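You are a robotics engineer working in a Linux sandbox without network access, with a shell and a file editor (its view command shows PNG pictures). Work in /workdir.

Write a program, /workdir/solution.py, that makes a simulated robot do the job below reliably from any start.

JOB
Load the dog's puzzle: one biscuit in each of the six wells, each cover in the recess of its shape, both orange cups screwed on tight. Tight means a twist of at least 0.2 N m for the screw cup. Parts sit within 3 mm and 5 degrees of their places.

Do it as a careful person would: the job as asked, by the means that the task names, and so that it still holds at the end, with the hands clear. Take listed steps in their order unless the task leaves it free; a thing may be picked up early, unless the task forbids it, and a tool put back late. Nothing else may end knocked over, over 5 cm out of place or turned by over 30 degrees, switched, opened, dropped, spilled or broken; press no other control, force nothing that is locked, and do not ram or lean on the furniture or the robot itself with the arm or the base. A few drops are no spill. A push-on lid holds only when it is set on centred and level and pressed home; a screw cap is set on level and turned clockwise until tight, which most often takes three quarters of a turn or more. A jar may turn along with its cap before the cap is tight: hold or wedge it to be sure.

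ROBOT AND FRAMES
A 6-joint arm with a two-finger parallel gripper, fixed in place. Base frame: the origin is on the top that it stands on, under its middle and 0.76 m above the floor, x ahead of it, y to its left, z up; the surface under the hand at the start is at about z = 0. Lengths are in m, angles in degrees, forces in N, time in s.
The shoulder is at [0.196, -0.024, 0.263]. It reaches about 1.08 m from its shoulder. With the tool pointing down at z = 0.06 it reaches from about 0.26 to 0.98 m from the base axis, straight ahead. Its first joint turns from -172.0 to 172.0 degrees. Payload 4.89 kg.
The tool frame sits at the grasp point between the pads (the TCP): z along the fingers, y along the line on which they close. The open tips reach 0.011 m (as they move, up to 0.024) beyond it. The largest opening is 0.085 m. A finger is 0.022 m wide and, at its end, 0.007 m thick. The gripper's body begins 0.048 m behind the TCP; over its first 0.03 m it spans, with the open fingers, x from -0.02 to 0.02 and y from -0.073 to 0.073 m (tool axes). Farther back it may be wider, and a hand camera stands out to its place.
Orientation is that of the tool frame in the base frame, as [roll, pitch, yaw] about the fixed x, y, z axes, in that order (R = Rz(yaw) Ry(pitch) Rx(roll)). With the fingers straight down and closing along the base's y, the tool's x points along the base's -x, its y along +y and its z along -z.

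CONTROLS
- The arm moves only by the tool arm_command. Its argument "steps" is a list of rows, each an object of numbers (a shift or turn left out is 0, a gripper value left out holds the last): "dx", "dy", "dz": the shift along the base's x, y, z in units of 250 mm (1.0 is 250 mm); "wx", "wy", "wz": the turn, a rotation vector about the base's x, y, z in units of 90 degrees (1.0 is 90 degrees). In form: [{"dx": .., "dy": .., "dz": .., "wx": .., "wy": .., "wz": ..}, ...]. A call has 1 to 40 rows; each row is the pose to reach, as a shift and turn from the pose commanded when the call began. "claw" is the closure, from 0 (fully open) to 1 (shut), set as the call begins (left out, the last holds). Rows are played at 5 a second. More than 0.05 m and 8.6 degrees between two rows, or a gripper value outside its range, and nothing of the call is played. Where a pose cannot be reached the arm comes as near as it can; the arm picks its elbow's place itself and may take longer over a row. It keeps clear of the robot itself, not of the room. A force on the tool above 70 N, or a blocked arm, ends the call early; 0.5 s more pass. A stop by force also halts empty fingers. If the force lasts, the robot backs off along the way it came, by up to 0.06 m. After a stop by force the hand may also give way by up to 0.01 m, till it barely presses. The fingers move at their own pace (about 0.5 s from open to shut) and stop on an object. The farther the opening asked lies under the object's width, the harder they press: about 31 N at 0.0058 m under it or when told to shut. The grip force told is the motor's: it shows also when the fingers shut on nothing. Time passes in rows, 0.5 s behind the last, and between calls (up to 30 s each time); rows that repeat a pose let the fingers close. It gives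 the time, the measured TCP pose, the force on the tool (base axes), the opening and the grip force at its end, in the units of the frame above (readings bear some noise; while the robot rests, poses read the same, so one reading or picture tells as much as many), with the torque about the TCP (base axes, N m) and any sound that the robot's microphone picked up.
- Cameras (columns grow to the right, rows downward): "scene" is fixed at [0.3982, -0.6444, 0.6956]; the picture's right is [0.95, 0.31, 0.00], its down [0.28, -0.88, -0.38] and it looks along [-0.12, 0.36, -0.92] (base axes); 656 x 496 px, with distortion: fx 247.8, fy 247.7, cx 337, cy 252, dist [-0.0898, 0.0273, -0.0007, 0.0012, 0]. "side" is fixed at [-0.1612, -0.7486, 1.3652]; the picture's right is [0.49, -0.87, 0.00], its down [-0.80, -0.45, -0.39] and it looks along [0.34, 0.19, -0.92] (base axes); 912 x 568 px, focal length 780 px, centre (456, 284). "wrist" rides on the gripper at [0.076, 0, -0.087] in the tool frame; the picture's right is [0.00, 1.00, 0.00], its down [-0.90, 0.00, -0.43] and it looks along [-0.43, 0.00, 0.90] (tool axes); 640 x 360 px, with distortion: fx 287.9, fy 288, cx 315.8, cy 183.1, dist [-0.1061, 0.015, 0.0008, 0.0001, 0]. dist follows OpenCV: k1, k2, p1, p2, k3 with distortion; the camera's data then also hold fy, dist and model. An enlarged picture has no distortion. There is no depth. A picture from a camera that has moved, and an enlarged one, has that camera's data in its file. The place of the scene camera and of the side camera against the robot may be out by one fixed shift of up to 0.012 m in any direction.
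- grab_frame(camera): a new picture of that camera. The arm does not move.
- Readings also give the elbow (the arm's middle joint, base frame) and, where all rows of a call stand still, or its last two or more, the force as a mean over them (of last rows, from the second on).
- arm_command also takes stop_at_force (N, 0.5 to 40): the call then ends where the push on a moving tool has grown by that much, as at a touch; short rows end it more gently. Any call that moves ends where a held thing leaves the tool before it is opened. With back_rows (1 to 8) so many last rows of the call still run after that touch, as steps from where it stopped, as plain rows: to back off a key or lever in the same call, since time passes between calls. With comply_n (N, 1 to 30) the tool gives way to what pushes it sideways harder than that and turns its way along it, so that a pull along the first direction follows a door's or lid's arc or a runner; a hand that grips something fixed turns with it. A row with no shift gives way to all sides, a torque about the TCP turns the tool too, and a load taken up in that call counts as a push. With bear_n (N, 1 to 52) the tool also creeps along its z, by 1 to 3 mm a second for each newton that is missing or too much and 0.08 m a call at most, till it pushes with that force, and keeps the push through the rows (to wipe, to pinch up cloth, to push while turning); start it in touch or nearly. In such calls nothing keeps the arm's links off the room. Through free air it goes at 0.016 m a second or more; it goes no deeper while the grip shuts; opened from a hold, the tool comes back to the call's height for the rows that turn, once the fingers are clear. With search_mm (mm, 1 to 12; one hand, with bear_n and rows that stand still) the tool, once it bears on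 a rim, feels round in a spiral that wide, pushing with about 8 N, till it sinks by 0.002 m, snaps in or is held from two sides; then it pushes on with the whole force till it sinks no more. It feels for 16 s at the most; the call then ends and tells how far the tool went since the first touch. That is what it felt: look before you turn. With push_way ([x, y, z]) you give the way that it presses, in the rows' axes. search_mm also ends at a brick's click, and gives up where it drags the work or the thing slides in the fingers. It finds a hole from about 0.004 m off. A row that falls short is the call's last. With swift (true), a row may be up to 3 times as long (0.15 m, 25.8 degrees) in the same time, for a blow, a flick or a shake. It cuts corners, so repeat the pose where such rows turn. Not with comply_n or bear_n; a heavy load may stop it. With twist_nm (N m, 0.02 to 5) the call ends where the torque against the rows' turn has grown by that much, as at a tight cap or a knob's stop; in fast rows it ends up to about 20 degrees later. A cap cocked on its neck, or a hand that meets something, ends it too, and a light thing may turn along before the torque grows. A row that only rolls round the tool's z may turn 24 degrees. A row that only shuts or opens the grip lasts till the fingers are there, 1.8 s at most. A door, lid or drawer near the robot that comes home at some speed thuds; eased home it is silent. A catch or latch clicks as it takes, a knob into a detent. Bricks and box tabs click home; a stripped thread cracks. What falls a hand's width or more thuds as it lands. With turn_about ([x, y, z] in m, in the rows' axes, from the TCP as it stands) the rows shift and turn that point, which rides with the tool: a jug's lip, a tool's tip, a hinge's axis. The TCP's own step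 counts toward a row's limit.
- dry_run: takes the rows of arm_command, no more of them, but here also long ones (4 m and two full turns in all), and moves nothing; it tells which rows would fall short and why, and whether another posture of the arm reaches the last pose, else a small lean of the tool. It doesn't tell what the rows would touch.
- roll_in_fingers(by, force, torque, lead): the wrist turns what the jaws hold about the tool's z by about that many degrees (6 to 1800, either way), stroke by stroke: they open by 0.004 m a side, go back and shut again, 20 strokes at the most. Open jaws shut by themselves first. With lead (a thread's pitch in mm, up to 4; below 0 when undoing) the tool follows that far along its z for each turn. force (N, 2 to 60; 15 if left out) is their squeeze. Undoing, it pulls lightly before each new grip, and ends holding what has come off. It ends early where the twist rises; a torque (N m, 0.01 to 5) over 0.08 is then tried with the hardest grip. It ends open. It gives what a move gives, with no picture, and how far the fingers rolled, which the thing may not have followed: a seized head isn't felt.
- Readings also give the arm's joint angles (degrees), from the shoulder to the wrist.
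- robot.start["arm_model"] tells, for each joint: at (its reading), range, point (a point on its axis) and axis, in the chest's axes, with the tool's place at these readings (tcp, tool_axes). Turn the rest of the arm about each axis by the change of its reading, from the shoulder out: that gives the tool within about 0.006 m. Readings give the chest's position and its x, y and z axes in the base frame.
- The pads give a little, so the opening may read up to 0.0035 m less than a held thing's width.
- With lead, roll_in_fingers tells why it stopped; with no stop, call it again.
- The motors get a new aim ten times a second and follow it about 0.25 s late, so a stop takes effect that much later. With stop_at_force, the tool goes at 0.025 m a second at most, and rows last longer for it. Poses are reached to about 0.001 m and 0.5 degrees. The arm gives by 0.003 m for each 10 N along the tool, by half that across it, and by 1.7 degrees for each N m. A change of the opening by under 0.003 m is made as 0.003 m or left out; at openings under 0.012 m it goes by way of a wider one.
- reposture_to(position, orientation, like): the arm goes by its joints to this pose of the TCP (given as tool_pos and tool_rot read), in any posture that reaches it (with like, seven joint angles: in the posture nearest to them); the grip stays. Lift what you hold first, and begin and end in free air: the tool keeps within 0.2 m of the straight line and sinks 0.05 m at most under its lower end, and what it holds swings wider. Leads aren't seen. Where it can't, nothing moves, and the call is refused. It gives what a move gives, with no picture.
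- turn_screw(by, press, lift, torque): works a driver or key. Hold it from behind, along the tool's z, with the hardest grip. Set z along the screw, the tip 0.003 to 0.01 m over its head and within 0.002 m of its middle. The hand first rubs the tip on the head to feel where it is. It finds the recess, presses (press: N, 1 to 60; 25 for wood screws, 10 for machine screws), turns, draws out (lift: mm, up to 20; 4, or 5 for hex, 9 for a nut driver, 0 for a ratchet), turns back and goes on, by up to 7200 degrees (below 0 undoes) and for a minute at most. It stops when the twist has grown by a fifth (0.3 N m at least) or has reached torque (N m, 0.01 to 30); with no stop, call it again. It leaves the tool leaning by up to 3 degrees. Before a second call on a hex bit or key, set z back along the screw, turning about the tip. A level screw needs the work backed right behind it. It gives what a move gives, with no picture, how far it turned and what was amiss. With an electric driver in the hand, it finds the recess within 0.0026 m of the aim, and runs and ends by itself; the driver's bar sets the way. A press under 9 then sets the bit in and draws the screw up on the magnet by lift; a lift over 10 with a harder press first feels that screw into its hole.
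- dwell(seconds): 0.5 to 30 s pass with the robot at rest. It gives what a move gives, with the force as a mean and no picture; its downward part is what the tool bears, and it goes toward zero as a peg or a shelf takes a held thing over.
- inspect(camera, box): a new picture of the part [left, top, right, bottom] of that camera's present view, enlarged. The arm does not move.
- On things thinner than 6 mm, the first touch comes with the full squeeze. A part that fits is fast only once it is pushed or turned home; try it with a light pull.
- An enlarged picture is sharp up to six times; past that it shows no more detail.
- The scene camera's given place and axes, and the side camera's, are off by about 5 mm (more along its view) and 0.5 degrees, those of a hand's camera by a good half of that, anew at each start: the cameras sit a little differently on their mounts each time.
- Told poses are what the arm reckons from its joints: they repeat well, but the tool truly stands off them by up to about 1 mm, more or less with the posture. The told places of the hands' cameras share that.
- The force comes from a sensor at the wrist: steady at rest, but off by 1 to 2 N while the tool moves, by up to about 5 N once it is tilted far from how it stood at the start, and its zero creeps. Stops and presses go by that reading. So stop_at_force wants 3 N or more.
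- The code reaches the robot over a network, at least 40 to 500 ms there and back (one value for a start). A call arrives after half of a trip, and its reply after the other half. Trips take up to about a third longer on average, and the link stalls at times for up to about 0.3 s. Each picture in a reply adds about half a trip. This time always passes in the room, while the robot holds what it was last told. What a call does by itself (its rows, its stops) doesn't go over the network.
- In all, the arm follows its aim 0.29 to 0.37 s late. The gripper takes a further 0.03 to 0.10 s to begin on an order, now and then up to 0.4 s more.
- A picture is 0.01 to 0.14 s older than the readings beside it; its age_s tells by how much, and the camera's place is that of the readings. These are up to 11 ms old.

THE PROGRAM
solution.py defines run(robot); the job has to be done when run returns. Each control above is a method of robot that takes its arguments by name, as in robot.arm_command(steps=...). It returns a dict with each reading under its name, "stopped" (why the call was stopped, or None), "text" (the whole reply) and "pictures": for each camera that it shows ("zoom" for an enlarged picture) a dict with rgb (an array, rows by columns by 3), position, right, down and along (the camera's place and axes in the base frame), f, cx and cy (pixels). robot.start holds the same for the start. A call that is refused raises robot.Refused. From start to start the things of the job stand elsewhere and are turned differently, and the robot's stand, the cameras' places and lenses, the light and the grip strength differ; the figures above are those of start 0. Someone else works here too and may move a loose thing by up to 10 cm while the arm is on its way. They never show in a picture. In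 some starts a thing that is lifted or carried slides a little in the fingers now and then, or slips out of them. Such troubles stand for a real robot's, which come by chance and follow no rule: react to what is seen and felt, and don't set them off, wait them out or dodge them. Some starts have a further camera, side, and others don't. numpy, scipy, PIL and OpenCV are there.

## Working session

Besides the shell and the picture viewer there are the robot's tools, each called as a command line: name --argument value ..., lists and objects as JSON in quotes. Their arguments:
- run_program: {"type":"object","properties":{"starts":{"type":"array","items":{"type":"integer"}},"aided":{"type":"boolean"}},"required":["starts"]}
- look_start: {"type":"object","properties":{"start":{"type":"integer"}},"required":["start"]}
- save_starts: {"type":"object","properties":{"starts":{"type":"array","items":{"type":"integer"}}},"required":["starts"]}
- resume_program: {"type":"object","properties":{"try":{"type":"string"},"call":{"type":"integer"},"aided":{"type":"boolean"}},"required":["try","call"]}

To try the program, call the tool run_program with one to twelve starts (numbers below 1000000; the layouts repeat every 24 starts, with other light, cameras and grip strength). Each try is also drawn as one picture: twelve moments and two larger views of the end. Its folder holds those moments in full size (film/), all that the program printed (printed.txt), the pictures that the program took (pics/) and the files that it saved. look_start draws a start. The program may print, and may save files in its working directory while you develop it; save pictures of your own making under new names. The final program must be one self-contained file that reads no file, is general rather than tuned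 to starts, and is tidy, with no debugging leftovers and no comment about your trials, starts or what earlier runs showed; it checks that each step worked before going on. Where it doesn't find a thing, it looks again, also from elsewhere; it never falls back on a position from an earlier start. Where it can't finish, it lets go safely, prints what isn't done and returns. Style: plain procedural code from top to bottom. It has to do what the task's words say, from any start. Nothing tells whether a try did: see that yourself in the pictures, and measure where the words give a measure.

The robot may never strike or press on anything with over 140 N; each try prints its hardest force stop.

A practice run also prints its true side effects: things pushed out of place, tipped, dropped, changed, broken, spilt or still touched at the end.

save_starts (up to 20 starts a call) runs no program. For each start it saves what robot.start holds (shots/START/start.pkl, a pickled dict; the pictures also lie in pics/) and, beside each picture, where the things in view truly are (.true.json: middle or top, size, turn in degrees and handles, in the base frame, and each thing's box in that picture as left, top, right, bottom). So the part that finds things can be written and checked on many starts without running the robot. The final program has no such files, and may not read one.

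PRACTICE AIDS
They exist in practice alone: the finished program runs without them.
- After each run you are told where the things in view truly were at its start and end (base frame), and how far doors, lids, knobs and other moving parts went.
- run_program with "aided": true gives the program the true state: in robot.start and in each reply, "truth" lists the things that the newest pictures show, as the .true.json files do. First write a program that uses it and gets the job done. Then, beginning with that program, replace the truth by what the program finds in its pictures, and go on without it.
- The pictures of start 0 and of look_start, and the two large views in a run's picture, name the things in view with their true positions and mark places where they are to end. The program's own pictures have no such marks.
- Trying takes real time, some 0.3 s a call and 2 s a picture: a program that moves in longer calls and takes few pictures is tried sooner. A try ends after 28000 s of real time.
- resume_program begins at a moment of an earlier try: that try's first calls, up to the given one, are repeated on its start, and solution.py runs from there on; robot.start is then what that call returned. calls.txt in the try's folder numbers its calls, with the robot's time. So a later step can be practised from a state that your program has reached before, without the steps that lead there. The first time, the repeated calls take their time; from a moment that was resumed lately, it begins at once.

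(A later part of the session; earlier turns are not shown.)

```bash
cd /workdir; cat src/a_geometry.py src/b_motion.py
```

```text
"""Loads the dog's puzzle: a biscuit in each well, four covers in their recesses, two cups screwed on.

Poses are 4 x 4 matrices in the base frame; a thing's pose is that of the middle of its underside.
Lengths are in metres and angles in degrees.
"""
from itertools import islice, product
from types import SimpleNamespace

import cv2
import numpy as np
from scipy.spatial.transform import Rotation

# What is known about the robot and the things on the table; filled in by run().
W = SimpleNamespace()

# ---------------------------------------------------------------- measures of the things

PUZZLE_TOP, NECK_TOP, LEDGE, WELL_FLOOR, WELL_RADIUS, NECK_RADIUS = 0.036, 0.048, 0.029, 0.009, 0.023, 0.0265
BOARD_TOP, BOARD_SIZES = 0.010, {"small board": (0.25, 0.20), "large board": (0.30, 0.21)}
PLATE_TOP, PLATE_RADIUS = 0.026, 0.13
WELLS = {"square": (-0.088, 0.045), "pentagon": (0.088, 0.045), "round": (-0.088, -0.045),
         "hexagon": (0.088, -0.045), "far neck": (0.0, 0.045), "near neck": (0.0, -0.045)}
NECKS = ("far neck", "near neck")
COUNTS = {"biscuit": len(WELLS), "cup": len(NECKS)}
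# Number of sides (0: a circle), apothem of the cover, apothem of the outline painted round its recess.
COVERS = {"square": (4, 0.0280, 0.0325), "pentagon": (5, 0.0280, 0.0325),
          "round": (0, 0.0300, 0.0346), "hexagon": (6, 0.0285, 0.0330)}
COVER_TOP, KNOB_TOP, KNOB_RADIUS = 0.009, 0.031, 0.0095
CUP_TOP, CUP_RADIUS, CUP_HOME, CUP_PITCH_MM = 0.023, 0.0295, 0.0365, 4
BISCUIT_TOP, LOBE_AT, LOBE_RADIUS, WAIST = 0.012, (0.0145, 0.005), 0.00575, 0.0065
# The instruction card leans back from its front edge: half width, lean, height, depth of its foot.
CARD_HALF, CARD_LEAN, CARD_TOP, CARD_FOOT = 0.21, 0.150, 0.265, 0.193


class Failed(Exception):
    """A step could not be done."""


class Missing(Failed):
    """A thing was looked for everywhere and not found."""


# ---------------------------------------------------------------- poses and solids

def shift(x=0.0, y=0.0, z=0.0):
    pose = np.eye(4)
    pose[:3, 3] = x, y, z
    return pose


def turn(x=0.0, y=0.0, z=0.0):
    """The pose turned by this rotation vector."""
    pose = np.eye(4)
    pose[:3, :3] = cv2.Rodrigues(np.radians([x, y, z]))[0]
    return pose


def inverse(pose):
    return np.linalg.inv(pose)


def apply(pose, points):
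    return np.asarray(points) @ pose[:3, :3].T + pose[:3, 3]


def unit(vectors):
    return vectors / (np.linalg.norm(vectors, axis=-1, keepdims=True) + 1e-12)


def turn_between(a, b):
    """The rotation vector, in the base's axes, that takes pose a's axes to pose b's."""
    return Rotation.from_matrix(b[:3, :3] @ a[:3, :3].T).as_rotvec(degrees=True)


def angle_between(a, b):
    return np.linalg.norm(turn_between(a, b))


def distance(a, b):
    return np.linalg.norm(a[:3, 3] - b[:3, 3])


def tilt_of(pose):
    return np.degrees(np.arccos(np.clip(pose[2, 2], -1, 1)))


def levelled(pose):
    """The pose turned the shortest way till its z points straight up."""
    axis = unit(np.cross(pose[:3, 2], [0, 0, 1]) + [1e-9, 0, 0])
    level = turn(*(axis * tilt_of(pose))) @ pose
    level[:3, 3] = pose[:3, 3]
    return level


def side_normals(sides):
    """Outward normals of a regular polygon with one side facing -y."""
    angles = np.radians(np.arange(sides) * 360 / sides - 90)
    return np.c_[np.cos(angles), np.sin(angles), np.zeros(sides)]


def prism(sides, apothem, bottom, top, at=(0.0, 0.0)):
    """A convex solid as rows (normal, offset): inside, normal . point + offset is below 0 for all rows."""
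    normals = side_normals(sides or 16)
    walls = np.c_[normals, -apothem - normals[:, :2] @ at]
    return np.vstack([walls, [0, 0, 1, -top], [0, 0, -1, bottom]])


def box(left, right, front, back, bottom, top):
    return np.c_[np.vstack([-np.eye(3), np.eye(3)]), [left, front, bottom, -right, -back, -top]]


def slab(size, top, corner):
    """A board with cut corners."""
    half = np.array(size) / 2
    reach = half.sum() * 0.7071 - 0.4142 * corner
    cuts = [[0.7071 * sx, 0.7071 * sy, 0, -reach] for sx, sy in product((-1, 1), repeat=2)]
    return np.vstack([box(-half[0], half[0], -half[1], half[1], -1, top), cuts])


def placed(pose, solids):
    back = inverse(pose)
    return [solid @ back for solid in solids]


def gap_to(solid, points):
    """A lower bound of each point's distance from the solid; negative inside."""
    return (points @ solid[:, :3].T + solid[:, 3]).max(axis=-1)


def hidden(points, eye, solids, grow=0.0):
    """Which points have one of the solids between themselves and the eye."""
    covered = np.zeros(len(points), bool)
    for solid in solids:
        start = points @ solid[:, :3].T + solid[:, 3] - grow
        rate = (eye @ solid[:, :3].T + solid[:, 3] - grow) - start
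        crossing = -start / np.where(abs(rate) < 1e-12, 1e-12, rate)
        enter = np.where(rate < 0, crossing, 0).max(axis=1)
        leave = np.where(rate >= 0, crossing, 1).min(axis=1)
        covered |= np.maximum(enter, 0) < np.minimum(leave, 1)
    return covered


def part_solids(kind):
    if kind == "cup":
        return [prism(0, CUP_RADIUS, 0, CUP_TOP - 0.002)]
    if kind == "biscuit":
        lobes = [prism(0, LOBE_RADIUS - 0.0001, 0, BISCUIT_TOP, (sx * LOBE_AT[0], sy * LOBE_AT[1]))
                 for sx, sy in product((-1, 1), repeat=2)]
        return lobes + [box(-LOBE_AT[0], LOBE_AT[0], -WAIST, WAIST, 0, BISCUIT_TOP)]
    sides, apothem, _ = COVERS[kind]
    return [prism(sides, apothem - 0.0004 * (not sides), 0, COVER_TOP), prism(0, 0.0092, 0, KNOB_TOP - 0.001)]


def prop_solid(name):
    return prism(0, PLATE_RADIUS, -1, PLATE_TOP) if name == "plate" else slab(BOARD_SIZES[name], BOARD_TOP, 0.018)


def puzzle_solids():
    necks = [prism(0, NECK_RADIUS, 0, NECK_TOP, WELLS[name]) for name in NECKS]
    return [slab((0.28, 0.195), PUZZLE_TOP, 0.022)] + necks


def card_solid():
    """The wedge that the card and its foot fill; its pose is that of the middle of its front edge."""
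    front = unit(np.array([0, -CARD_TOP, CARD_LEAN]))
    back = unit(np.array([0, CARD_TOP, CARD_FOOT - CARD_LEAN]))
    return np.vstack([box(-CARD_HALF, CARD_HALF, -0.002, CARD_FOOT, -1, CARD_TOP),
                      [*front, -0.002], [*back, -back[1] * CARD_FOOT]])


# ---------------------------------------------------------------- the arm and the hand

POINTING_DOWN = np.diag([-1.0, 1.0, -1.0, 1.0])
FULL_OPENING = 0.085
# What the hand carries passes at this height, over everything that can stand on the puzzle.
CARRY_HEIGHT = 0.067
CAMERA_AT = np.array([0.076, 0.0, -0.087])
STAND = [box(-0.115, 0.155, -0.215, 0.13, -1, 0.1), prism(0, 0.03, 0, 1.5, (-0.08, -0.175))]


def arm_measures(start):
    """Link lengths and offsets of the arm, from the model that the robot gives."""
    model = start["arm_model"]
    points = np.array(model["point"]) + start["chest position"]
    tcp = np.array(model["tcp"]) + start["chest position"]
    left, along = np.array(model["axis"][1]), np.array(model["tool_axes"][2])
    side = (points - points[0]) @ left
    in_plane = points - np.outer(side, left)
    tool = (tcp - points[5]) @ along
    return SimpleNamespace(
        axis=points[0], shoulder_side=side[1], wrist_side=side[5], tool=tool,
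        upper=np.linalg.norm(in_plane[3] - in_plane[1]), fore=np.linalg.norm(in_plane[4] - in_plane[3]),
        wrist=np.linalg.norm(tcp - tool * along - points[5]))


def posture_of(pose):
    """First joint, reach and height of the TCP, the tool's two leans, and the last joint."""
    wrist = pose[:3, 3] - W.arm.tool * pose[:3, 2] - W.arm.axis
    aside = np.arcsin(min(1.0, W.arm.wrist_side / np.hypot(wrist[0], wrist[1])))
    swing = np.degrees(np.arctan2(wrist[1], wrist[0]) - aside)
    back = turn(z=-swing) @ shift(*-W.arm.axis)
    lean = back @ pose @ POINTING_DOWN
    pitch, roll, spin = np.degrees([np.arctan2(lean[0, 2], lean[2, 2]), -np.arcsin(lean[1, 2]),
                                    np.arctan2(lean[1, 0], lean[1, 1])])
    return np.array([swing, lean[0, 3], pose[2, 3], pitch, roll, -spin])


def pose_of(posture):
    swing, reach, height, pitch, roll, spin = posture
    pose = turn(y=pitch) @ turn(x=roll) @ turn(z=-spin) @ POINTING_DOWN
    pose[:3, 3] = reach, W.arm.wrist_side + W.arm.tool * pose[1, 2], height
    return shift(W.arm.axis[0], W.arm.axis[1]) @ turn(z=swing) @ pose


def wrist_turn(pose):
    """How far the last joint has to turn from where it is to reach the pose."""
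    return abs(posture_of(pose)[5] - posture_of(W.tool)[5])


def arm_spheres(pose):
    """Rows (x, y, z, radius) that fill the upper arm and the forearm, or None where the pose is out of reach."""
    arm = W.arm
    swing, _, _, pitch, roll, spin = posture_of(pose)
    frame = shift(*arm.axis) @ turn(z=swing)
    hub = apply(inverse(frame), pose[:3, 3] - arm.tool * pose[:3, 2])
    bend = hub - arm.wrist * turn(y=pitch)[:3, 0]
    span = np.hypot(bend[0], bend[2])
    folded = (span ** 2 - arm.upper ** 2 - arm.fore ** 2) / (2 * arm.upper * arm.fore)
    if not (-0.93 < folded < 0.975 and bend[0] > 0.03 and abs(spin) < 171 and abs(roll) < 65):
        return None
    rise = np.arctan2(bend[2], bend[0]) + np.arccos((span ** 2 + arm.upper ** 2 - arm.fore ** 2)
                                                    / (2 * span * arm.upper))
    elbow = arm.upper * np.array([np.cos(rise), 0, np.sin(rise)])
    left = np.array([0, arm.shoulder_side, 0])
    links = [([*(0.6 * left), 0.083], [*(1.1 * left), 0.083], 4),
             ([*left, 0.07], [*(elbow + left), 0.07], 14),
             ([*elbow, 0.046], [bend[0], 0.005, bend[2], 0.046], 14),
             ([bend[0], -0.02, bend[2], 0.052], [*bend, 0.052], 6),
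             ([*bend, 0.052], [*hub, 0.052], 4)]
    spheres = np.vstack([np.linspace(*link) for link in links])
    spheres[:, :3] = apply(frame, spheres[:, :3])
    return spheres[:18], spheres[18:]


def tip_reach(opening):
    """How far the finger tips stand out beyond the TCP; they swing on an arc as they close."""
    return np.sqrt(0.0575 ** 2 - (opening / 2 - 0.0055) ** 2) - 0.033


def hand_spheres(opening):
    """Rows (x, y, z, radius) on the fingers and in the gripper's body, in the tool frame."""
    tip = tip_reach(opening)
    rows = [(x * (0.011 + 0.06 * up), side * (opening / 2 + out * (0.007 + 0.47 * up)), tip - up, 0.001 + 0.08 * up)
            for side, x, out, up in product((-1, 1), (-1, -0.5, 0, 0.5, 1), (0, 1),
                                            (0, 0.005, 0.011, 0.02, 0.03, 0.04, 0.05))]
    knuckle = max(opening / 2 + 0.012, 0.042)
    rows += [(0, side * knuckle, z, 0.026) for side, z in product((-1, 0, 1), (tip - 0.068, -0.075))]
    rows += [(0, 0, -z, 0.052) for z in (0.10, 0.13, 0.16, 0.19, 0.22, 0.26)]
    rows += [(0.082, 0, -0.10, 0.034), (0.055, 0, -0.11, 0.02), (-0.045, 0, -0.12, 0.035)]
    return np.array(rows)


def hand_solids(opening):
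    """The fingers and their links as the hand camera sees them, in the tool frame."""
    tip, half = tip_reach(opening), opening / 2
    finger = np.vstack([box(-0.0125, 0.0125, half, 1, tip - 0.06, tip),
                        [0, 0.905, 0.425, -0.905 * (half + 0.008) - 0.425 * tip]])
    link = box(-0.02, 0.02, half + 0.002, max(half + 0.033, 0.064), -0.1, tip - 0.036)
    mirror = [1, -1, 1, 1]
    return [finger, link, finger * mirror, link * mirror, box(-0.02, 0.02, -0.06, 0.06, -0.1, -0.03)]


def card_solids():
    return [] if W.card is None else placed(W.card, [card_solid()])


def fixed_solids():
    """The table, the stand, the card with what stands behind it, the boards and the plate."""
    solids = [np.array([[0, 0, 1, 0]])] + STAND + card_solids()
    if W.card is not None:
        solids += placed(W.card, [box(-0.25, 0.32, CARD_FOOT, 0.45, -1, 0.19)])
    for name, pose in W.props.items():
        solids += placed(pose, [prop_solid(name)])
    return solids


def obstacles(but=None):
    solids = fixed_solids()
    if W.puzzle is not None:
        solids += placed(W.puzzle, puzzle_solids())
    for part in W.parts:
        if part is not but and part is not W.held and part.score > 0.35:
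            solids += placed(part.pose, part_solids(part.kind))
    return solids


def clearance(pose, spheres, solids):
    """The least gap between the solids and the arm with these tool-frame spheres; -1 if out of reach."""
    arm = arm_spheres(pose)
    if arm is None:
        return -1.0
    upper, fore = arm
    points, radii = np.vstack([apply(pose, spheres[:, :3]), fore[:, :3]]), np.r_[spheres[:, 3], fore[:, 3]]
    gaps = [(gap_to(solid, points) - radii).min() for solid in solids]
    return min(gaps + [(gap_to(solid, upper[:, :3]) - upper[:, 3]).min() + 0.01 for solid in card_solids()])


def moving_spheres(opening):
    """The hand together with what it holds."""
    spheres = hand_spheres(opening)
    if W.held is None:
        return spheres
    rim = apply(W.grip, EDGES[W.held.kind][::3, :3])
    return np.vstack([spheres, np.c_[rim, np.full(len(rim), 0.001)]])


# ---------------------------------------------------------------- moving

def note(reply, aim=None):
    """Keeps a reply's readings. Where the tool has reached its aim, the aim is truer than the noisy reading."""
    W.reply, W.opening = reply, reply["opening"]
    W.reading = shift(*reply["tool_pos"])
    W.reading[:3, :3] = Rotation.from_euler("xyz", reply["tool_rot"], degrees=True).as_matrix()
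    arrived = aim is not None and not reply["stopped"] and distance(aim, W.reading) < 0.002
    W.tool = aim if arrived and angle_between(aim, W.reading) < 0.7 else W.reading
    if W.held is not None and W.opening < W.empty_opening:
        kind, W.dropped = W.held.kind, True
        let_fall()
        raise Failed(f"the {kind} slipped out of the fingers")
    if any(words in (reply["stopped"] or "") for words in ("passed its limit", "blocked")):
        raise Failed("the hand met something hard")


def forget(part):
    W.parts = [other for other in W.parts if other is not part]


def let_fall():
    """Notes that the held part has left the fingers and lies somewhere below them."""
    forget(W.held)
    W.held, W.fell_at = None, (W.tool @ W.grip)[:3, 3] * [1, 1, 0]


def rows_through(poses):
    return [dict(zip(("dx", "dy", "dz", "wx", "wy", "wz"),
                     np.r_[(pose[:3, 3] - W.tool[:3, 3]) / 0.25, turn_between(W.tool, pose) / 90].tolist()))
            for pose in poses]


def line(start, goal, step=0.03, degrees=7.0):
    """Poses along the straight way from start (left out) to goal."""
    spin = turn_between(start, goal)
    count = int(max(1, np.ceil(distance(start, goal) / step), np.ceil(np.linalg.norm(spin) / degrees)))
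    poses = []
    for share in np.arange(1, count + 1) / count:
        pose = turn(*(share * spin)) @ start
        pose[:3, 3] = start[:3, 3] + share * (goal[:3, 3] - start[:3, 3])
        poses.append(pose)
    return poses


def sweep(start, goal):
    """Poses from one posture (left out) to another, with the arm swinging about its first joint."""
    change = abs(goal - start)
    length = np.radians(change[0]) * max(start[1], goal[1]) + np.hypot(change[1], change[2]) + 0.004 * change[4]
    spin = abs(goal[0] - start[0] - goal[5] + start[5]) + change[3] + change[4]
    count = int(max(1, np.ceil(length / 0.035), np.ceil(spin / 7)))
    return [pose_of(start + (goal - start) * (index + 1) / count) for index in range(count)]


def claw_for(opening):
    return float(np.clip(1 - opening / FULL_OPENING, 0, 1))


def follow(poses, **options):
    """Plays the poses and lets the arm settle; tells whether it was not stopped on the way."""
    poses = list(poses) + [poses[-1]] * 2
    for first in range(0, len(poses), 36):
        batch = poses[first:first + 36]
        note(W.robot.arm_command(steps=rows_through(batch), **options), batch[-1])
        if W.reply["stopped"] or "out of reach" in W.reply["text"]:
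            return False
    return True


def set_opening(opening):
    note(W.robot.arm_command(steps=[{}] * 5, claw=claw_for(opening)), W.tool)


def rise(height):
    follow(line(W.tool, shift(z=height) @ W.tool, 0.015))


def feel_to(goal, force=5.0):
    """Creeps to the goal; tells whether something was touched on the way."""
    return not follow(line(W.tool, goal, 0.003, 2.0), stop_at_force=force)


def plan_route(goal, opening):
    """A clear way to the goal, as low as it can be, or None."""
    spheres, solids = moving_spheres(opening), obstacles()
    if clearance(goal, spheres, solids) < 0:
        return None
    start, end = posture_of(W.tool), posture_of(goal)
    least = min(0.004, clearance(W.tool, spheres, solids) - 0.001, clearance(goal, spheres, solids) - 0.001)
    lowest = CARRY_HEIGHT + spheres[:, 2].max()
    routes = [[start, end]] if distance(W.tool, goal) < 0.03 or min(start[2], end[2]) > lowest else []
    for height in lowest + np.array([0, 0.02, 0.06, 0.13, 0.21, 0.29]):
        up, over = start.copy(), end.copy()
        up[2], over[2] = max(height, start[2]), max(height, end[2])
        turned, unturned = np.r_[up[:3], over[3:]], np.r_[over[:3], up[3:]]
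        routes += [[start, up, over, end], [start, up, turned, over, end], [start, up, unturned, over, end]]
    for route in routes:
        poses = [pose for a, b in zip(route, route[1:]) if abs(a - b).max() > 1e-6 for pose in sweep(a, b)]
        if all(clearance(pose, spheres, solids) > least for pose in poses):
            return poses or [goal]
    return None


def robot_accepts(poses):
    """Asks the robot whether it can pass through these poses."""
    chosen = poses[::-(len(poses) // 30 + 1)][::-1]
    return "would fall short" not in W.robot.dry_run(steps=rows_through(chosen))["text"]


def travel(goal, opening=None, then=()):
    """Goes to the goal by a clear way, if there is one and the poses in `then` can be reached from it."""
    route = plan_route(goal, W.opening if opening is None else opening)
    if route is None or not robot_accepts(route + list(then)):
        return False
    follow(route, **({} if opening is None else {"claw": claw_for(opening)}))
    return distance(W.tool, goal) < 0.005
```

```bash
cd /workdir; cat src/c_camera.py src/d_fit.py
```

```text
# ---------------------------------------------------------------- pictures

def make_view(picture):
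    """A picture of the hand camera, whose steady place also tells best where the tool stands."""
    told = shift(*picture["position"])
    told[:3, :3] = np.array([picture["right"], picture["down"], picture["along"]]).T
    W.mountings.append(inverse(W.reading) @ told)
    W.tool = told @ inverse(np.mean(W.mountings, axis=0))
    smooth = cv2.GaussianBlur(picture["rgb"].astype(np.float32), (0, 0), 0.8)
    return SimpleNamespace(
        told=told, camera=told @ W.mount_error, image=np.log(smooth + 12), size=np.array(smooth.shape[1::-1]),
        focal=np.array([picture["f"], picture.get("fy", picture["f"])]), dist=picture.get("dist", np.zeros(5)),
        centre=np.array([picture["cx"], picture["cy"]]), hand=placed(W.tool, hand_solids(W.opening)))


def project(view, points):
    """Pixels of base-frame points; what lies far outside the view lands far outside the picture."""
    local = (points - view.camera[:3, 3]) @ view.camera[:3, :3]
    depth = np.maximum(local[..., 2], 1e-6)
    x, y = local[..., 0] / depth, local[..., 1] / depth
    k1, k2, p1, p2, _ = view.dist
    r2 = np.minimum(x * x + y * y, 3.0)
    radial = 1 + k1 * r2 + k2 * r2 * r2
    bent = np.stack([x * radial + 2 * p1 * x * y + p2 * (r2 + 2 * x * x),
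                     y * radial + 2 * p2 * x * y + p1 * (r2 + 2 * y * y)], axis=-1)
    return np.clip(bent * view.focal + view.centre, -9999, 9999)


def in_picture(view, pixels, margin=2):
    return ((pixels > margin) & (pixels < view.size - 1 - margin)).all(axis=-1)


def sample(image, pixels):
    return cv2.remap(image, pixels.astype(np.float32), None, cv2.INTER_LINEAR, borderMode=cv2.BORDER_REPLICATE)


def snap():
    return make_view(W.robot.grab_frame(camera="wrist")["pictures"]["wrist"])


def snap_close(point, radius):
    """An enlarged picture of the hand camera round a point."""
    lens = SimpleNamespace(**{**vars(W.lens), "camera": W.tool @ np.mean(W.mountings, axis=0) @ W.mount_error})
    middle = project(lens, point)
    half = min(lens.focal[1] * radius / np.linalg.norm(point - lens.camera[:3, 3]), lens.size[1] / 2 - 2)
    half = half * lens.size / lens.size[1]
    middle = np.clip(middle, half, lens.size - half)
    window = [int(value) for value in np.r_[middle - half, middle + half]]
    return make_view(W.robot.inspect(camera="wrist", box=window)["pictures"]["zoom"])


def look_at(point, span, slant=(0, 0, -1), facing=None, strictness=1.0):
    """Brings the hand camera to `span` from the point, looking as nearly along `slant` as it can.

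    With `facing`, the picture's downward direction is to be that one.
    """
    ray = unit(np.array([-0.26, 0, 0.97]))
    swing = np.degrees(np.arctan2(point[1] - W.arm.axis[1], point[0] - W.arm.axis[0]))
    choices = []
    for spin, pitch, roll in product(range(0, 360, 30), (-45, -30, -15, 0, 15, 30), (-30, -15, 0, 15, 30, 45)):
        pose = turn(z=swing) @ turn(y=pitch, x=roll) @ turn(z=spin) @ POINTING_DOWN
        pose[:3, 3] = point - pose[:3, :3] @ (CAMERA_AT + span * ray)
        askew = np.degrees(np.arccos(np.clip(pose[:3, :3] @ ray @ unit(np.array(slant, float)), -1, 1)))
        cost = strictness * askew + 0.3 * np.hypot(pitch, roll) + 0.06 * wrist_turn(pose)
        choices.append((cost + (0 if facing is None else 40 * (1 + pose[:3, 0] @ facing)), pose))
    opening = W.opening if W.held else FULL_OPENING
    spheres, solids, screens = moving_spheres(opening), obstacles(), STAND + card_solids()
    clear = (pose for _, pose in sorted(choices, key=lambda choice: choice[0])
             if clearance(pose, spheres, solids) > 0.01
             and not hidden(point[None], apply(pose, CAMERA_AT), screens, -0.003))
    return any(travel(pose, None if W.held else opening) for pose in islice(clear, 8))


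# ---------------------------------------------------------------- edge models
# A model has a row for each point on an edge: place (0:3), outward normal (3:6), when it shows (6),
# how far the thing's colour reaches inward (7), and which change of log colour to expect inward (8:11).

ALWAYS, FAR_SIDE, NEAR_SIDE = 0, 1, -1
ANY_CHANGE, LIGHTER, REDDER = np.zeros(3), np.full(3, 0.33), np.array([1.4, -2.2, 0.8])
TINTS = {"square": np.array([1.0, -1.4, 0.4]), "pentagon": np.array([-0.8, 0.9, -0.1]),
         "round": np.array([-0.3, 1.3, -1.0]), "hexagon": np.array([-0.7, 0.0, 0.7]),
         "cup": np.array([1.3, 0.0, -0.9]), "biscuit": np.array([-1.0, 2.4, -0.4])}
SHEET = np.hypot(CARD_LEAN, CARD_TOP)
CARD_FACE = turn(x=np.degrees(np.arctan2(CARD_TOP, CARD_LEAN)))


def edge_rows(points, normals, height, change, shows=ALWAYS, depth=1.0):
    rows = np.tile([0, 0, height, 0, 0, 0, shows, depth, *change], (len(points), 1)).astype(float)
    rows[:, :2], rows[:, 3:5] = points, normals
    return rows


def circle(radius, count, at=(0.0, 0.0), first=0.0, last=360.0):
    angles = np.radians(first + (np.arange(count) + 0.5) / count * (last - first))
    normals = np.c_[np.cos(angles), np.sin(angles)]
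    return at + radius * normals, normals


def outline(sides, apothem, at=(0.0, 0.0)):
    if not sides:
        return circle(apothem, 36, at)
    shares = np.tile(np.linspace(-0.85, 0.85, 36 // sides), sides) * np.tan(np.pi / sides)
    normals = np.repeat(side_normals(sides)[:, :2], 36 // sides, axis=0)
    return at + apothem * (normals + shares[:, None] * normals[:, ::-1] * [-1, 1]), normals


def rectangle(size, at=(0.0, 0.0)):
    points, normals = outline(4, 0.5)
    return at + points * size, normals


def biscuit_edges(rim, dot):
    quarter = np.vstack([
        edge_rows(*circle(LOBE_RADIUS, 8, LOBE_AT, -50, 155), BISCUIT_TOP, rim, depth=0.004),
        edge_rows([[x, WAIST] for x in (0.001, 0.004, 0.007)], [0, 1], BISCUIT_TOP, rim, depth=0.004)])
    rows = [quarter * [sx, sy, 1, sx, sy, 1, 1, 1, 1, 1, 1] for sx, sy in product((-1, 1), repeat=2)]
    dots = [edge_rows(*circle(0.001, 4, (x, 0)), BISCUIT_TOP, dot, depth=0.001) for x in (-0.008, 0, 0.008)]
    return np.vstack(rows + dots)


def cover_edges(kind):
    sides, apothem, _ = COVERS[kind]
    return np.vstack([edge_rows(*outline(sides, apothem), COVER_TOP - 0.0003, TINTS[kind], FAR_SIDE, 0.008),
                      edge_rows(*outline(sides, apothem), 0.0003, TINTS[kind], NEAR_SIDE, 0.008),
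                      edge_rows(*circle(KNOB_RADIUS, 24), KNOB_TOP - 0.001, -TINTS[kind], FAR_SIDE, 0.008)])


def cup_edges():
    dots = [edge_rows(*circle(0.0019, 4, at), CUP_TOP, -LIGHTER, depth=0.0019) for at in circle(0.012, 6)[0]]
    return np.vstack([edge_rows(*circle(CUP_RADIUS, 48), CUP_TOP - 0.002, TINTS["cup"], FAR_SIDE, 0.008),
                      edge_rows(*circle(CUP_RADIUS, 24), 0.0005, TINTS["cup"], NEAR_SIDE, 0.008)] + dots)


def puzzle_edges():
    painted = [edge_rows(*outline(sides, apothem, WELLS[kind]), PUZZLE_TOP, TINTS[kind], depth=0.0017)
               for kind, (sides, _, apothem) in COVERS.items()]
    mouths = [edge_rows(*circle(WELL_RADIUS, 24, WELLS[name]), NECK_TOP, -LIGHTER, NEAR_SIDE) for name in NECKS]
    return np.vstack(painted + mouths)


def puzzle_sketch():
    wells = [edge_rows(*circle(0.026, 6, at), PUZZLE_TOP, -LIGHTER) for at in WELLS.values()]
    return np.vstack([edge_rows(*rectangle((0.28, 0.195)), PUZZLE_TOP, LIGHTER)] + wells)


EDGES = {"biscuit": biscuit_edges(ANY_CHANGE, -LIGHTER), "sunk biscuit": biscuit_edges(2.5 * LIGHTER, -2.5 * LIGHTER),
         "cup": cup_edges(), **{kind: cover_edges(kind) for kind in COVERS},
         "puzzle": puzzle_edges(), "puzzle sketch": puzzle_sketch(),
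         "card": edge_rows(*rectangle((2 * CARD_HALF, SHEET), (0, SHEET / 2)), 0.0, [-0.3, 0.0, 0.7], depth=0.005),
         "plate": edge_rows(*circle(PLATE_RADIUS, 36), PLATE_TOP, 0.4 * TINTS["hexagon"]),
         **{name: edge_rows(*rectangle(size), BOARD_TOP, REDDER) for name, size in BOARD_SIZES.items()}}


# ---------------------------------------------------------------- fitting a model to pictures

# Which of x, y, z and the three turns a fit may change.
FLAT, RAISED, TILTED, SLIDING, FREE = np.array([[1, 1, 0, 0, 0, 1], [1, 1, 1, 0, 0, 1], [1, 1, 0, 1, 1, 1],
                                                [1, 0, 1, 0, 1, 1], [1, 1, 1, 1, 1, 1]])


def pixel_size(view, points):
    return np.linalg.norm(points - view.camera[:3, 3], axis=-1) / view.focal[0]


def facing_right(edges, points, normals, view):
    """Which edge points lie on the side of the thing where they show against the background."""
    return edges[:, 6] * ((points - view.camera[:3, 3]) * normals).sum(axis=-1) >= 0


def strength(edges, change):
    """How strongly these changes of log colour (last axis) are the ones that the edges (next to last) expect."""
    return np.where(edges[:, 8:].any(axis=1), (change * edges[:, 8:]).sum(axis=-1),
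                    0.6 * np.linalg.norm(change, axis=-1))


def unhidden(edges, pose, view, screens):
    points = apply(pose, edges[:, :3])
    return edges[~hidden(points, view.camera[:3, 3], view.hand + screens, 0.0005)]


def match(edges, poses, view, reach):
    """For each pose: how well the view shows the edges within `reach`, summed, and how many lie in the view."""
    points = edges[:, :3] @ poses[:, :3, :3].transpose(0, 2, 1) + poses[:, None, :3, 3]
    normals = edges[:, 3:6] @ poses[:, :3, :3].transpose(0, 2, 1)
    reach = np.maximum(reach, 1.5 * pixel_size(view, poses[:, None, :3, 3]))
    inner = project(view, points - normals * np.minimum(reach, edges[:, 7])[..., None])
    outer = project(view, points + normals * reach[..., None])
    seen = in_picture(view, inner) & in_picture(view, outer) & facing_right(edges, points, normals, view)
    inside = sample(view.image, inner)
    shown = np.tanh(strength(edges, inside - sample(view.image, outer)) / 0.25)
    plain = ~edges[:, 8:].any(axis=1)
    if plain.any():
        unlike = inside[:, plain] - np.median(inside[:, plain], axis=1, keepdims=True)
        shown[:, plain] *= 1.3 * np.exp(-(unlike ** 2).sum(axis=-1) / 0.04) - 0.3
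    return (shown * seen).sum(axis=1), seen.sum(axis=1)


def scores(models, poses, views, reach):
    """The mean match of each pose over the views; a pose that is little seen scores low."""
    results = []
    for first in range(0, len(poses), 4000):
        total, count = np.sum([match(edges, poses[first:first + 4000], view, reach)
                               for edges, view in zip(models, views) if len(edges)], axis=0)
        results.append(total / (count + 12))
    return np.concatenate(results)


def nudged(poses, steps):
    """The poses shifted and turned (in radians) about their own places, in the base's axes."""
    moved = np.broadcast_to(poses, (len(steps), 4, 4)).copy()
    moved[:, :3, :3] = Rotation.from_rotvec(steps[:, 3:]).as_matrix() @ moved[:, :3, :3]
    moved[:, :3, 3] += steps[:, :3]
    return moved


def pose_grid(pose, half, step, yaws):
    span = np.arange(-half, half + step / 2, step)
    return nudged(pose, np.array([[x, y, 0, 0, 0, np.radians(yaw)] for x, y, yaw in product(span, span, yaws)]))


def search(model, views, poses, spread, finest, free=FLAT, screens=()):
    """Breeds the best of the poses, ever more finely; gives the winner and its score."""
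    edges = EDGES[model]
    size = np.linalg.norm(edges[:, :2], axis=1).max()
    models = [edges] * len(views)
    while True:
        marks = scores(models, poses, views, spread)
        best = poses[np.argsort(-marks)[:12]]
        if spread <= finest:
            return best[0], marks.max()
        models = [unhidden(edges, best[0], view, list(screens)) for view in views]
        if not any(map(len, models)):
            return best[0], 0.0
        parents = best[np.arange(70 * free.sum()) % len(best)]
        steps = W.random.normal(size=(len(parents), 6)) * free * spread / [1.6, 1.6, 1.6, size, size, 1.6 * size]
        poses = np.vstack([best, nudged(parents, steps)])
        spread *= 0.75


def find_edges(edges, pose, view, reach):
    """Looks across each edge point for its edge; gives the points, the planes they belong in, and weights."""
    points, normals = apply(pose, edges[:, :3]), edges[:, 3:6] @ pose[:3, :3].T
    pixel = pixel_size(view, pose[:3, 3])
    offsets = np.linspace(-1, 1, 41) * (reach + 3 * pixel)
    pixels = project(view, points + offsets[:, None, None] * normals)
    seen = in_picture(view, pixels).all(axis=0) & facing_right(edges, points, normals, view)
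    colours = sample(view.image, pixels)
    lag = int(np.clip(np.ceil(1.5 * pixel / (offsets[1] - offsets[0])), 2, 10))
    slopes = strength(edges, colours[:-2 * lag] - colours[2 * lag:])
    offsets = offsets[lag:-lag, None]
    peak = (slopes * (1 - 0.5 * (offsets / offsets[-1]) ** 2)).argmax(axis=0)
    top = slopes[peak, np.arange(len(edges))]
    near = np.maximum(slopes - 0.6 * top, 0) * (abs(np.arange(len(offsets))[:, None] - peak) <= 2 * lag) + 1e-9
    found = points + normals * ((near * offsets).sum(axis=0) / near.sum(axis=0))[:, None]
    planes = unit(np.cross(np.cross(pose[:3, 2], normals), found - view.camera[:3, 3]))
    gaps = ((found - points) * planes).sum(axis=1)
    return points[seen], planes[seen], gaps[seen], np.clip(top / 0.15 - 0.25, 0, 1)[seen]


def refine(model, views, pose, reach, free=FLAT, screens=(), calibrate=False):
    """Moves the pose till its edges lie on those in the views; gives it and the share of edges that do.

    With `calibrate`, the hand camera's mounting error is solved for as well.
    """
    for reach in reach * np.array([1, 1, 0.6, 0.4, 0.25, 0.15, 0.15]):
        rows, wanted, hits = [np.zeros((0, 12))], [np.zeros(0)], [np.zeros(12)]
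        for view in views:
            edges = unhidden(EDGES[model], pose, view, list(screens))
            if len(edges):
                points, planes, gaps, trust = find_edges(edges, pose, view, reach)
                noise = 0.0002 + 0.5 * pixel_size(view, pose[:3, 3])
                weights = np.sqrt(trust / (1 + (gaps / (noise + 0.3 * reach)) ** 2) ** 2) / noise
                eye, axes = view.camera[:3, 3], view.camera[:3, :3]
                rows.append(weights[:, None] * np.c_[planes, np.cross(points - pose[:3, 3], planes),
                                                     -planes @ axes, -np.cross(points - eye, planes) @ axes])
                wanted.append(weights * gaps)
                hits.append((trust > 0.2) & (abs(gaps) < 2 * noise))
        rows = np.vstack(rows) * np.r_[free, [calibrate] * 6]
        stiffness = np.repeat([300, 10, 600, 700], 3) ** 2
        mounting = np.r_[np.zeros(6), W.mount_error[:3, 3], np.radians(turn_between(np.eye(4), W.mount_error))]
        step = np.linalg.solve(rows.T @ rows + np.diag(stiffness),
                               rows.T @ np.concatenate(wanted) - stiffness * mounting)
        pose = nudged(pose, step[None, :6])[0]
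        if calibrate:
            W.mount_error = W.mount_error @ nudged(np.eye(4), step[None, 6:])[0]
            for view in views:
                view.camera = view.told @ W.mount_error
    return pose, np.concatenate(hits).mean()
```

```bash
cd /workdir; cat src/e_find.py src/f_grasp.py
```

```text
# ---------------------------------------------------------------- finding the parts

# The range of hue angles of each kind, which glare hardly changes, and the log colour of the puzzle's wood.
HUES = {"square": (-25, 25), "pentagon": (115, 178), "round": (73, 105), "hexagon": (-165, -105),
        "cup": (33, 72), "biscuit": (50, 76)}
WOOD = np.array([0.17, 0.07, -0.16])
TOPS = {"biscuit": BISCUIT_TOP, "cup": CUP_TOP, **dict.fromkeys(COVERS, COVER_TOP)}


def colours_at(view, points):
    return sample(view.image, project(view, points)[None])[0]


def looks_like(kind, pose, view):
    """Whether the top of a part at this pose has the hue of its kind."""
    spots = circle(0.004, 12)[0] * (3.5, 1) if kind == "biscuit" else circle(0.021, 12)[0]
    colours = colours_at(view, apply(pose, np.c_[spots, np.full(12, TOPS[kind])]))
    red, green, blue = np.median(colours, axis=0) - W.white
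    hue = np.degrees(np.arctan2(green - blue, red - green))
    return HUES[kind][0] < hue < HUES[kind][1] and np.hypot(green - blue, red - green) > 0.25


def on_puzzle(points):
    return gap_to(placed(W.puzzle, puzzle_solids())[0], points * [1, 1, 0]) < 0


def ground_under(point):
    """The height of what a thing at this point would lie on."""
    if on_puzzle(point):
        return PUZZLE_TOP
    boards = [placed(pose, [prop_solid(name)])[0] for name, pose in W.props.items()]
    return BOARD_TOP if any(gap_to(board, point * [1, 1, 0]) < 0 for board in boards) else 0.0


def screens_for(part=None):
    """What can stand between the camera and a thing."""
    screens = STAND + card_solids()
    for other in W.parts:
        if other is not part and other.score > 0.35:
            screens += placed(W.tool @ W.grip if other is W.held else other.pose, part_solids(other.kind))
    return screens


def likely_spots(kind, view, centre, half):
    """Points near the centre where a patch of the kind's colour stands out, the plainest first."""
    step = 0.002
    span = np.arange(-half, half, step)
    grid = np.dstack([*np.meshgrid(span + centre[0], span + centre[1]), np.zeros((len(span), len(span)))])
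    wooden = on_puzzle(grid)
    grid[..., 2] = TOPS[kind] + np.where(wooden, PUZZLE_TOP, 0.8 * BOARD_TOP)
    pixels = project(view, grid)
    size = (0.005 if kind == "biscuit" else 0.016) / step
    colours = sample(view.image, pixels)
    patches = cv2.GaussianBlur(colours, (0, 0), size) - cv2.GaussianBlur(colours, (0, 0), 2.5 * size)
    # A biscuit is lighter than the table, but against the puzzle's wood it is only more orange.
    relief = np.where(wooden, patches @ TINTS["cup" if kind == "biscuit" else kind], patches @ TINTS[kind])
    peaks = (relief == cv2.dilate(relief, np.ones((17, 17)))) & (relief > 0.04) & in_picture(view, pixels, 8)
    spots = grid[peaks][np.argsort(-relief[peaks])]
    return spots[~hidden(spots, view.camera[:3, 3], view.hand + STAND + card_solids(), 0.002)]


def tilts_of(pose, kind):
    """The pose, and others with the top in the same place but leaning."""
    top, angles = shift(z=TOPS[kind]), (15, 30, 42) if kind == "biscuit" else (8, 16)
    leans = [(0, 0)] + [angle * way for angle in angles for way in circle(1, 8)[0]]
    return np.array([pose @ top @ shift(*offset) @ turn(*lean) @ inverse(top) for lean in leans
                     for offset in product((-0.003, 0, 0.003), repeat=2)])


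def parts_in(view, kind, centre, half):
    """The parts of this kind that the view shows near the centre, each with its score."""
    found, eye, screens = [], view.camera[:3, 3], STAND + card_solids()
    count, least = (24, 0.3) if kind == "biscuit" else (5, 0.42)
    for spot in likely_spots(kind, view, centre, half)[:count]:
        ground = ground_under(spot)
        spot = spot + (eye - spot) * (ground + TOPS[kind] - spot[2]) / (eye - spot)[2]
        poses = pose_grid(shift(spot[0], spot[1], ground), 0.009, 0.003, range(0, 180, 12))
        pose, score = search(kind, [view], poses, 0.003, 0.0015, screens=screens)
        if score > least / 3:
            pose, score = search(kind, [view], tilts_of(pose, kind), 0.0025, 0.0008, TILTED, screens)
        if score > least and looks_like(kind, pose, view):
            found.append(SimpleNamespace(kind=kind, pose=pose, score=score, well=None, misses=[]))
    return found


def note_parts(view, centre, half):
    """Brings the list of loose parts up to date with what the view shows near the centre."""
    def apart(a, b):
        return np.linalg.norm(a.pose[:2, 3] - b.pose[:2, 3])

    def in_sight(part):
        spot = apply(part.pose, [[0, 0, TOPS[part.kind]]])
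        return (abs(spot[0, :2] - centre[:2]).max() < half - 0.02 and in_picture(view, project(view, spot), 25)[0]
                and not hidden(spot, view.camera[:3, 3], view.hand + STAND + card_solids(), 0.01)[0])

    def same_place(a, b):
        if b.well and a.kind != b.kind:
            return False
        return apart(a, b) < (0.018 if a.kind == b.kind == "biscuit" and not b.well else 0.034)

    wanted = [kind for kind in TOPS if sum(part.kind == kind for part in W.parts if part.well) < COUNTS.get(kind, 1)]
    fresh = [part for kind in wanted for part in parts_in(view, kind, centre, half)]
    known, W.parts = loose(), [part for part in W.parts if part.well or part is W.held]
    for part in sorted(fresh, key=lambda part: -part.score) + [part for part in known if not in_sight(part)]:
        if not any(same_place(part, other) for other in W.parts):
            part.misses = next((old.misses for old in known if old.kind == part.kind and apart(old, part) < 0.01), [])
            W.parts.append(part)


def loose(kind=None):
    """The loose parts, or those of one kind, the surest and least troublesome first."""
    parts = [part for part in W.parts if kind in (None, part.kind) and not part.well and part is not W.held]
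    return sorted(parts, key=lambda part: 0.2 * len(part.misses) - part.score)


def note_props(view, centre):
    """Looks for the boards and the plate near the centre of a wide view."""
    screens = screens_for() + placed(W.puzzle, puzzle_solids())
    for names, half, yaws in ((list(BOARD_SIZES), 0.17, range(0, 180, 6)), (["plate"], 0.45, [0])):
        poses = pose_grid(shift(*centre[:2]), half, 0.015, yaws)
        fits = [(*search(name, [view], poses, 0.01, 0.002, screens=screens), name) for name in names]
        pose, score, name = max(fits, key=lambda fit: fit[1])
        if score > max(0.2 if name == "plate" else 0.15, W.prop_scores.get(name, 0)):
            W.props[name], W.prop_scores[name] = refine(name, [view], pose, 0.004, screens=screens)[0], score


def survey(point, span, props=False):
    """Looks down on a point of the table and notes what lies round it."""
    if not look_at(point, span):
        return False
    view = snap()
    if props:
        note_props(view, point)
    note_parts(view, point, 0.8 * span)
    return True


def lookouts():
    """Points round the puzzle to look for parts at; first those to either side of it, as seen from the card."""
    frame = shift(*W.puzzle[:2, 3])
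    frame[:3, :3] = (W.puzzle if W.card is None else W.card)[:3, :3]
    spots = [(0.33, 0), (-0.33, 0), (0, 0), (0.3, -0.2), (-0.3, -0.2), (0.45, 0.1), (-0.45, 0.1), (0, -0.28),
             (0.3, 0.25), (-0.3, 0.25), (0.55, -0.15), (-0.55, -0.15)]
    return [apply(frame, [*spot, 0]) for spot in spots]


def measure_part(part, views):
    """Fits a part's whole pose to close views; tells whether they show it there."""
    screens = screens_for(part)
    poses = np.concatenate([tilts_of(levelled(part.pose), part.kind), [part.pose]])
    pose, score = search(part.kind, views, poses, 0.0025, 0.0004, FREE, screens)
    pose, share = refine(part.kind, views, pose, 0.001, FREE, screens)
    ground = ground_under(pose[:3, 3])
    if tilt_of(pose) < 4 and abs(pose[2, 3] - ground) < 0.004:
        pose = levelled(pose)
        pose[2, 3] = ground
        pose = refine(part.kind, views, pose, 0.002, FLAT, screens)[0]
    if score < (0.18 if part.kind == "biscuit" else 0.4) or share < 0.6 or pose[2, 3] < ground - 0.021:
        return False
    part.pose = pose
    return True


# ---------------------------------------------------------------- finding the puzzle and the card

def well_pose(name, height):
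    return W.puzzle @ shift(*WELLS[name], height)


def set_puzzle(pose):
    """Notes the puzzle's place; what is already in it has moved with it."""
    for part in W.parts:
        if part.well:
            part.pose = pose @ inverse(W.puzzle) @ part.pose
    W.puzzle = pose


def look_around(swing):
    """Four pictures from high up, the hand turned by a quarter between them."""
    posture = posture_of(W.tool)
    high = np.r_[posture[0] + swing, min(posture[1], 0.7), 0.40, 0, 0, posture[5]]
    follow(sweep(posture, np.r_[posture[:2], max(posture[2], 0.33), posture[3:]]))
    views = []
    for spin in np.array([135, 45, -45, -135]) * (1 if posture[5] > 0 else -1):
        high[5] = spin
        follow(sweep(posture_of(W.tool), high))
        views.append(snap())
    return views


def spot_puzzle(views, centre, half, calibrate=False):
    """Searches the views for the puzzle; tells whether they show it."""
    poses = pose_grid(shift(*centre[:2]), half, 0.02, range(0, 180, 10))
    rough, _ = search("puzzle sketch", views, poses, 0.012, 0.004)
    screens = STAND + card_solids()
    pose, _ = max((search("puzzle", views, np.array([rough @ turn(z=yaw)]), 0.008, 0.002, screens=screens)
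                   for yaw in (0, 180)), key=lambda fit: fit[1])
    pose, share = refine("puzzle", views, pose, 0.006, screens=screens, calibrate=calibrate)
    if share > 0.55:
        set_puzzle(pose)
    return share > 0.55


def spot_card(views, poses):
    pose, score = search("card", views, poses, 0.015, 0.002)
    if score > 0.3:
        W.card = refine("card", views, pose, 0.004)[0] @ inverse(CARD_FACE)
    return score > 0.3


def note_white(views):
    """Takes the camera's colour cast from the puzzle's bare wood."""
    bare = apply(W.puzzle, [[x, y, PUZZLE_TOP] for x in (-0.044, 0.044) for y in (-0.08, -0.01, 0, 0.01, 0.08)])
    wood = [colours_at(view, bare)[in_picture(view, project(view, bare)) & ~hidden(bare, view.camera[:3, 3], view.hand)]
            for view in views]
    W.white = np.median(np.vstack(wood), axis=0) - WOOD


def find_scene():
    """Finds the puzzle, and the card that faces it, before the arm swings far."""
    for swing in (0, 8, 25, -45):
        views = look_around(swing)
        if spot_puzzle(views, W.tool[:3, 3], 0.6, calibrate=True):
            note_white(views)
            poses = pose_grid(W.puzzle @ CARD_FACE, 0.42, 0.02, range(0, 360, 5))
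            towards = np.einsum("nij,ni->nj", poses[:, :3, :3], W.puzzle[:3, 3] - poses[:, :3, 3])
            if spot_card(views, poses[(towards[:, 1] < 0) & (abs(towards[:, 0]) < 0.28)]):
                return
    if W.puzzle is None:
        raise Missing("the puzzle was not found")


def calibrate_camera():
    """Measures how the hand camera sits on its mount, from near and far views of the puzzle."""
    for _ in range(3):
        views, before, facing = [], W.mount_error, unit(W.tool[:3, 0] * [1, 1, 0])
        for span, yaw in ((0.33, 0), (0.16, 0), (0.16, 120), (0.16, 240)):
            if look_at(apply(W.puzzle, [0, 0, PUZZLE_TOP]), span, facing=apply(turn(z=yaw), facing), strictness=0.2):
                views.append(snap())
        pose, _ = refine("puzzle", views, W.puzzle, 0.006, screens=screens_for(), calibrate=True)
        pose, share = refine("puzzle", views, pose, 0.002, screens=screens_for(), calibrate=True)
        if share > 0.85:
            set_puzzle(pose)
            return
        W.mount_error = before
        find_puzzle_again()


def find_puzzle_again():
    for slant in ((0, 0, -1), (0.4, 0, -1), (0, 0.4, -1), (-0.3, -0.3, -1)):
        if look_at(W.puzzle[:3, 3], 0.38, slant) and spot_puzzle([snap()], W.puzzle[:3, 3], 0.24):
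            return
    raise Failed("the puzzle was lost from sight")


def check_puzzle():
    """Measures the puzzle anew from close by; tells whether the picture shows it about where it was."""
    view, screens = snap(), screens_for()
    pose, share = refine("puzzle", [view], W.puzzle, 0.005, screens=screens)
    pose, share = refine("puzzle", [view], pose, 0.002, RAISED, screens)
    seen = share > 0.65 and abs(pose[2, 3]) < 0.004
    if seen:
        set_puzzle(pose)
    return seen


def look_into(well):
    """Brings the hand camera straight over a well, following the puzzle if that has moved."""
    for _ in range(3):
        before = W.puzzle
        if look_at(well_pose(well, WELL_FLOOR)[:3, 3], 0.17, strictness=2.0) and check_puzzle():
            if distance(before, W.puzzle) < 0.004:
                return
        else:
            find_puzzle_again()
    raise Failed("the well could not be looked into")


# ---------------------------------------------------------------- taking a part

# For each way to hold a part: its width, the opening to come down with, and the height of the tips on it.
HOLDS = {"waist": (0.019, 0.032, 0.002), "ends": (0.040, 0.053, 0.002), "knob": (0.018, 0.036, 0.013),
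         "cup": (0.059, 0.076, 0.007)}
STAND_OFF, SQUEEZE = 0.04, 0.006


def grasp_pose(pose, hold, yaw, lean, higher):
    """The tool on a part: closing across `yaw`, leaning about the closing line, its lowest corner centred."""
    width, _, height = HOLDS[hold]
    dip = 0.011 * np.sin(np.radians(lean))
    tips = pose @ turn(z=yaw) @ shift(-dip, 0, height + higher + abs(dip)) @ turn(y=lean) @ POINTING_DOWN
    return tips @ shift(z=-tip_reach(width))


def grasps_for(part):
    """Ways to take the part with a clear hand, as (hold, tool pose), the best first."""
    if part.kind == "biscuit":
        ways = [("waist", yaw, lean, 0.5 * abs(lean) + 15 * (abs(lean) > 10))
                for yaw in (0, 180) for lean in range(-48, 49, 8)]
        ways += [("ends", yaw, lean, 30 + 0.3 * abs(lean)) for yaw in (90, 270) for lean in range(-80, 81, 8)]
        lifts = np.arange(5) * 0.0015
    else:
        ways = [("cup" if part.kind == "cup" else "knob", yaw, lean, 1.5 * abs(lean))
                for yaw in range(0, 360, 15) for lean in range(-30, 31, 6)]
        lifts = (0, 0.003)
    choices = []
    for (hold, yaw, lean, cost), higher in product(ways, lifts):
        pose = grasp_pose(part.pose, hold, yaw, lean, higher)
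        cost += 0.3 * (180 - tilt_of(pose)) + 4000 * higher + 0.04 * wrist_turn(pose)
        cost += sum(60 / (1 + (angle_between(pose, miss) / 15) ** 2) for miss in part.misses)
        choices.append((cost, hold, pose))
    solids, clear = obstacles(part), []
    for cost, hold, pose in sorted(choices, key=lambda choice: choice[0]):
        if len(clear) >= 12 and cost > min(choice[0] for choice in clear):
            break
        width, opening, _ = HOLDS[hold]
        gap = min(clearance(pose, hand_spheres(opening), solids), clearance(pose, hand_spheres(width), solids))
        if gap > 0.0005 and clearance(pose @ shift(z=-STAND_OFF), hand_spheres(opening), solids) > 0.002:
            sides = clearance(shift(z=0.002) @ pose, hand_spheres(opening + 0.005), solids)
            clear.append((cost + 6000 * max(0.0, 0.003 - sides), hold, pose))
    return [choice[1:] for choice in sorted(clear, key=lambda choice: choice[0])]


def approach(part):
    """Brings the open hand in front of the best grasp that the arm can reach."""
    for hold, pose in grasps_for(part)[:12]:
        if travel(pose @ shift(z=-STAND_OFF), HOLDS[hold][1], then=[pose]):
            return hold, pose
    part.misses.append(W.tool)
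    raise Failed(f"there is no clear way to take the {part.kind}")


def draw_back():
    follow(line(W.tool, W.tool @ shift(z=-STAND_OFF), 0.015))


def close_look(part):
    return snap_close(apply(part.pose, [0, 0, 0.01]), 0.036 if part.kind == "biscuit" else 0.05)


def locate(kind):
    """Finds a loose part of this kind and leaves the hand camera close over it; gives it and the view."""
    places, doubtful = [(place, span) for span in (0.36, 0.25) for place in lookouts()], []
    while True:
        parts = [part for part in loose(kind) if sum(distance(part.pose, pose) < 0.02 for pose in doubtful) < 2]
        if W.fell_at is not None:
            place, W.fell_at = W.fell_at, None
            survey(place, 0.28)
        elif parts and len(doubtful) < 20:
            expected = parts[0]
            doubtful.append(expected.pose)
            if survey(expected.pose[:3, 3], 0.2):
                part = next((part for part in loose(kind) if distance(part.pose, expected.pose) < 0.03), expected)
                forget(part)
                view = close_look(part)
                if measure_part(part, [view]):
                    W.parts.append(part)
                    return part, view
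        elif places:
            survey(*places.pop(0))
        else:
            raise Missing(f"no loose {kind} was found")


def squeeze(width):
    """Shuts the fingers firmly on something of about this width or a little less; tells whether they hold it."""
    for asked in (width - SQUEEZE, width - 2 * SQUEEZE):
        set_opening(asked)
        if W.opening > asked + 0.0028:
            W.empty_opening = asked + 0.0012
            return W.opening < width + 0.0035
    return False


def take(kind):
    """Takes a loose part of this kind and lifts it."""
    part, view = locate(kind)
    approach(part)
    if not measure_part(part, [view, close_look(part)]):
        raise Failed(f"the {kind} is no longer where it was")
    hold, pose = approach(part)
    width, opening, _ = HOLDS[hold]
    part.misses.append(pose)
    if feel_to(pose):
        if distance(W.tool, pose) > 0.003:
            draw_back()
            raise Failed(f"the fingers met something beside the {kind}")
        rise(0.001)
    if not squeeze(width):
        set_opening(opening)
        draw_back()
        raise Failed(f"the fingers missed the {kind}")
    W.held, W.hold, W.grip = part, hold, inverse(W.tool) @ part.pose
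    rise(0.03)


def check_grip():
    """Measures how the part sits in the fingers, where it may have slid or turned."""
    kind = W.held.kind
    view = snap_close(apply(W.tool @ W.grip, [0, 0, 0.01]), 0.03 if kind == "biscuit" else 0.04)
    view.camera, view.hand = inverse(W.tool) @ view.camera, hand_solids(W.opening)
    fits = [refine(kind, [view], W.grip, 0.0015)]
    for spread in (0.002, 0.004, 0.004, 0.007):
        slid, _ = search(kind, [view], np.array([W.grip]), spread, 0.0004, SLIDING)
        slid, share = refine(kind, [view], slid, 0.001, SLIDING)
        fits.append((slid, share - 0.12))
    grip, share = max(fits, key=lambda fit: fit[1])
    if share > 0.35:
        W.grip = grip


def release():
    """Lets go of the held part where it is and draws the hand back."""
    W.held.pose, W.held = W.tool @ W.grip, None
    set_opening(HOLDS[W.hold][1])
    draw_back()


def tidy_hand():
    """Puts what the hand holds back where it lay, or else down where it is, and draws the hand up."""
    if W.held is not None:
        travel(shift(z=0.025) @ W.held.pose @ inverse(W.grip))
        feel_to(shift(z=-0.003 - (W.tool @ W.grip)[2, 3]) @ W.tool, 4.0)
        release()
    if W.tool[2, 3] < 0.09:
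        rise(0.09 - W.tool[2, 3])


def reach_over(well, height, opening):
    """Brings the upright hand over a well; gives the pose that has its tips at this height there."""
    tips = [well_pose(well, height) @ turn(z=yaw) @ POINTING_DOWN for yaw in range(0, 360, 15)]
    for pose in sorted(tips, key=wrist_turn):
        pose = pose @ shift(z=-tip_reach(opening))
        if travel(shift(z=CARRY_HEIGHT + 0.006 - height) @ pose, opening, then=[pose]):
            return pose
    raise Failed(f"there is no clear way to the {well} well")
```

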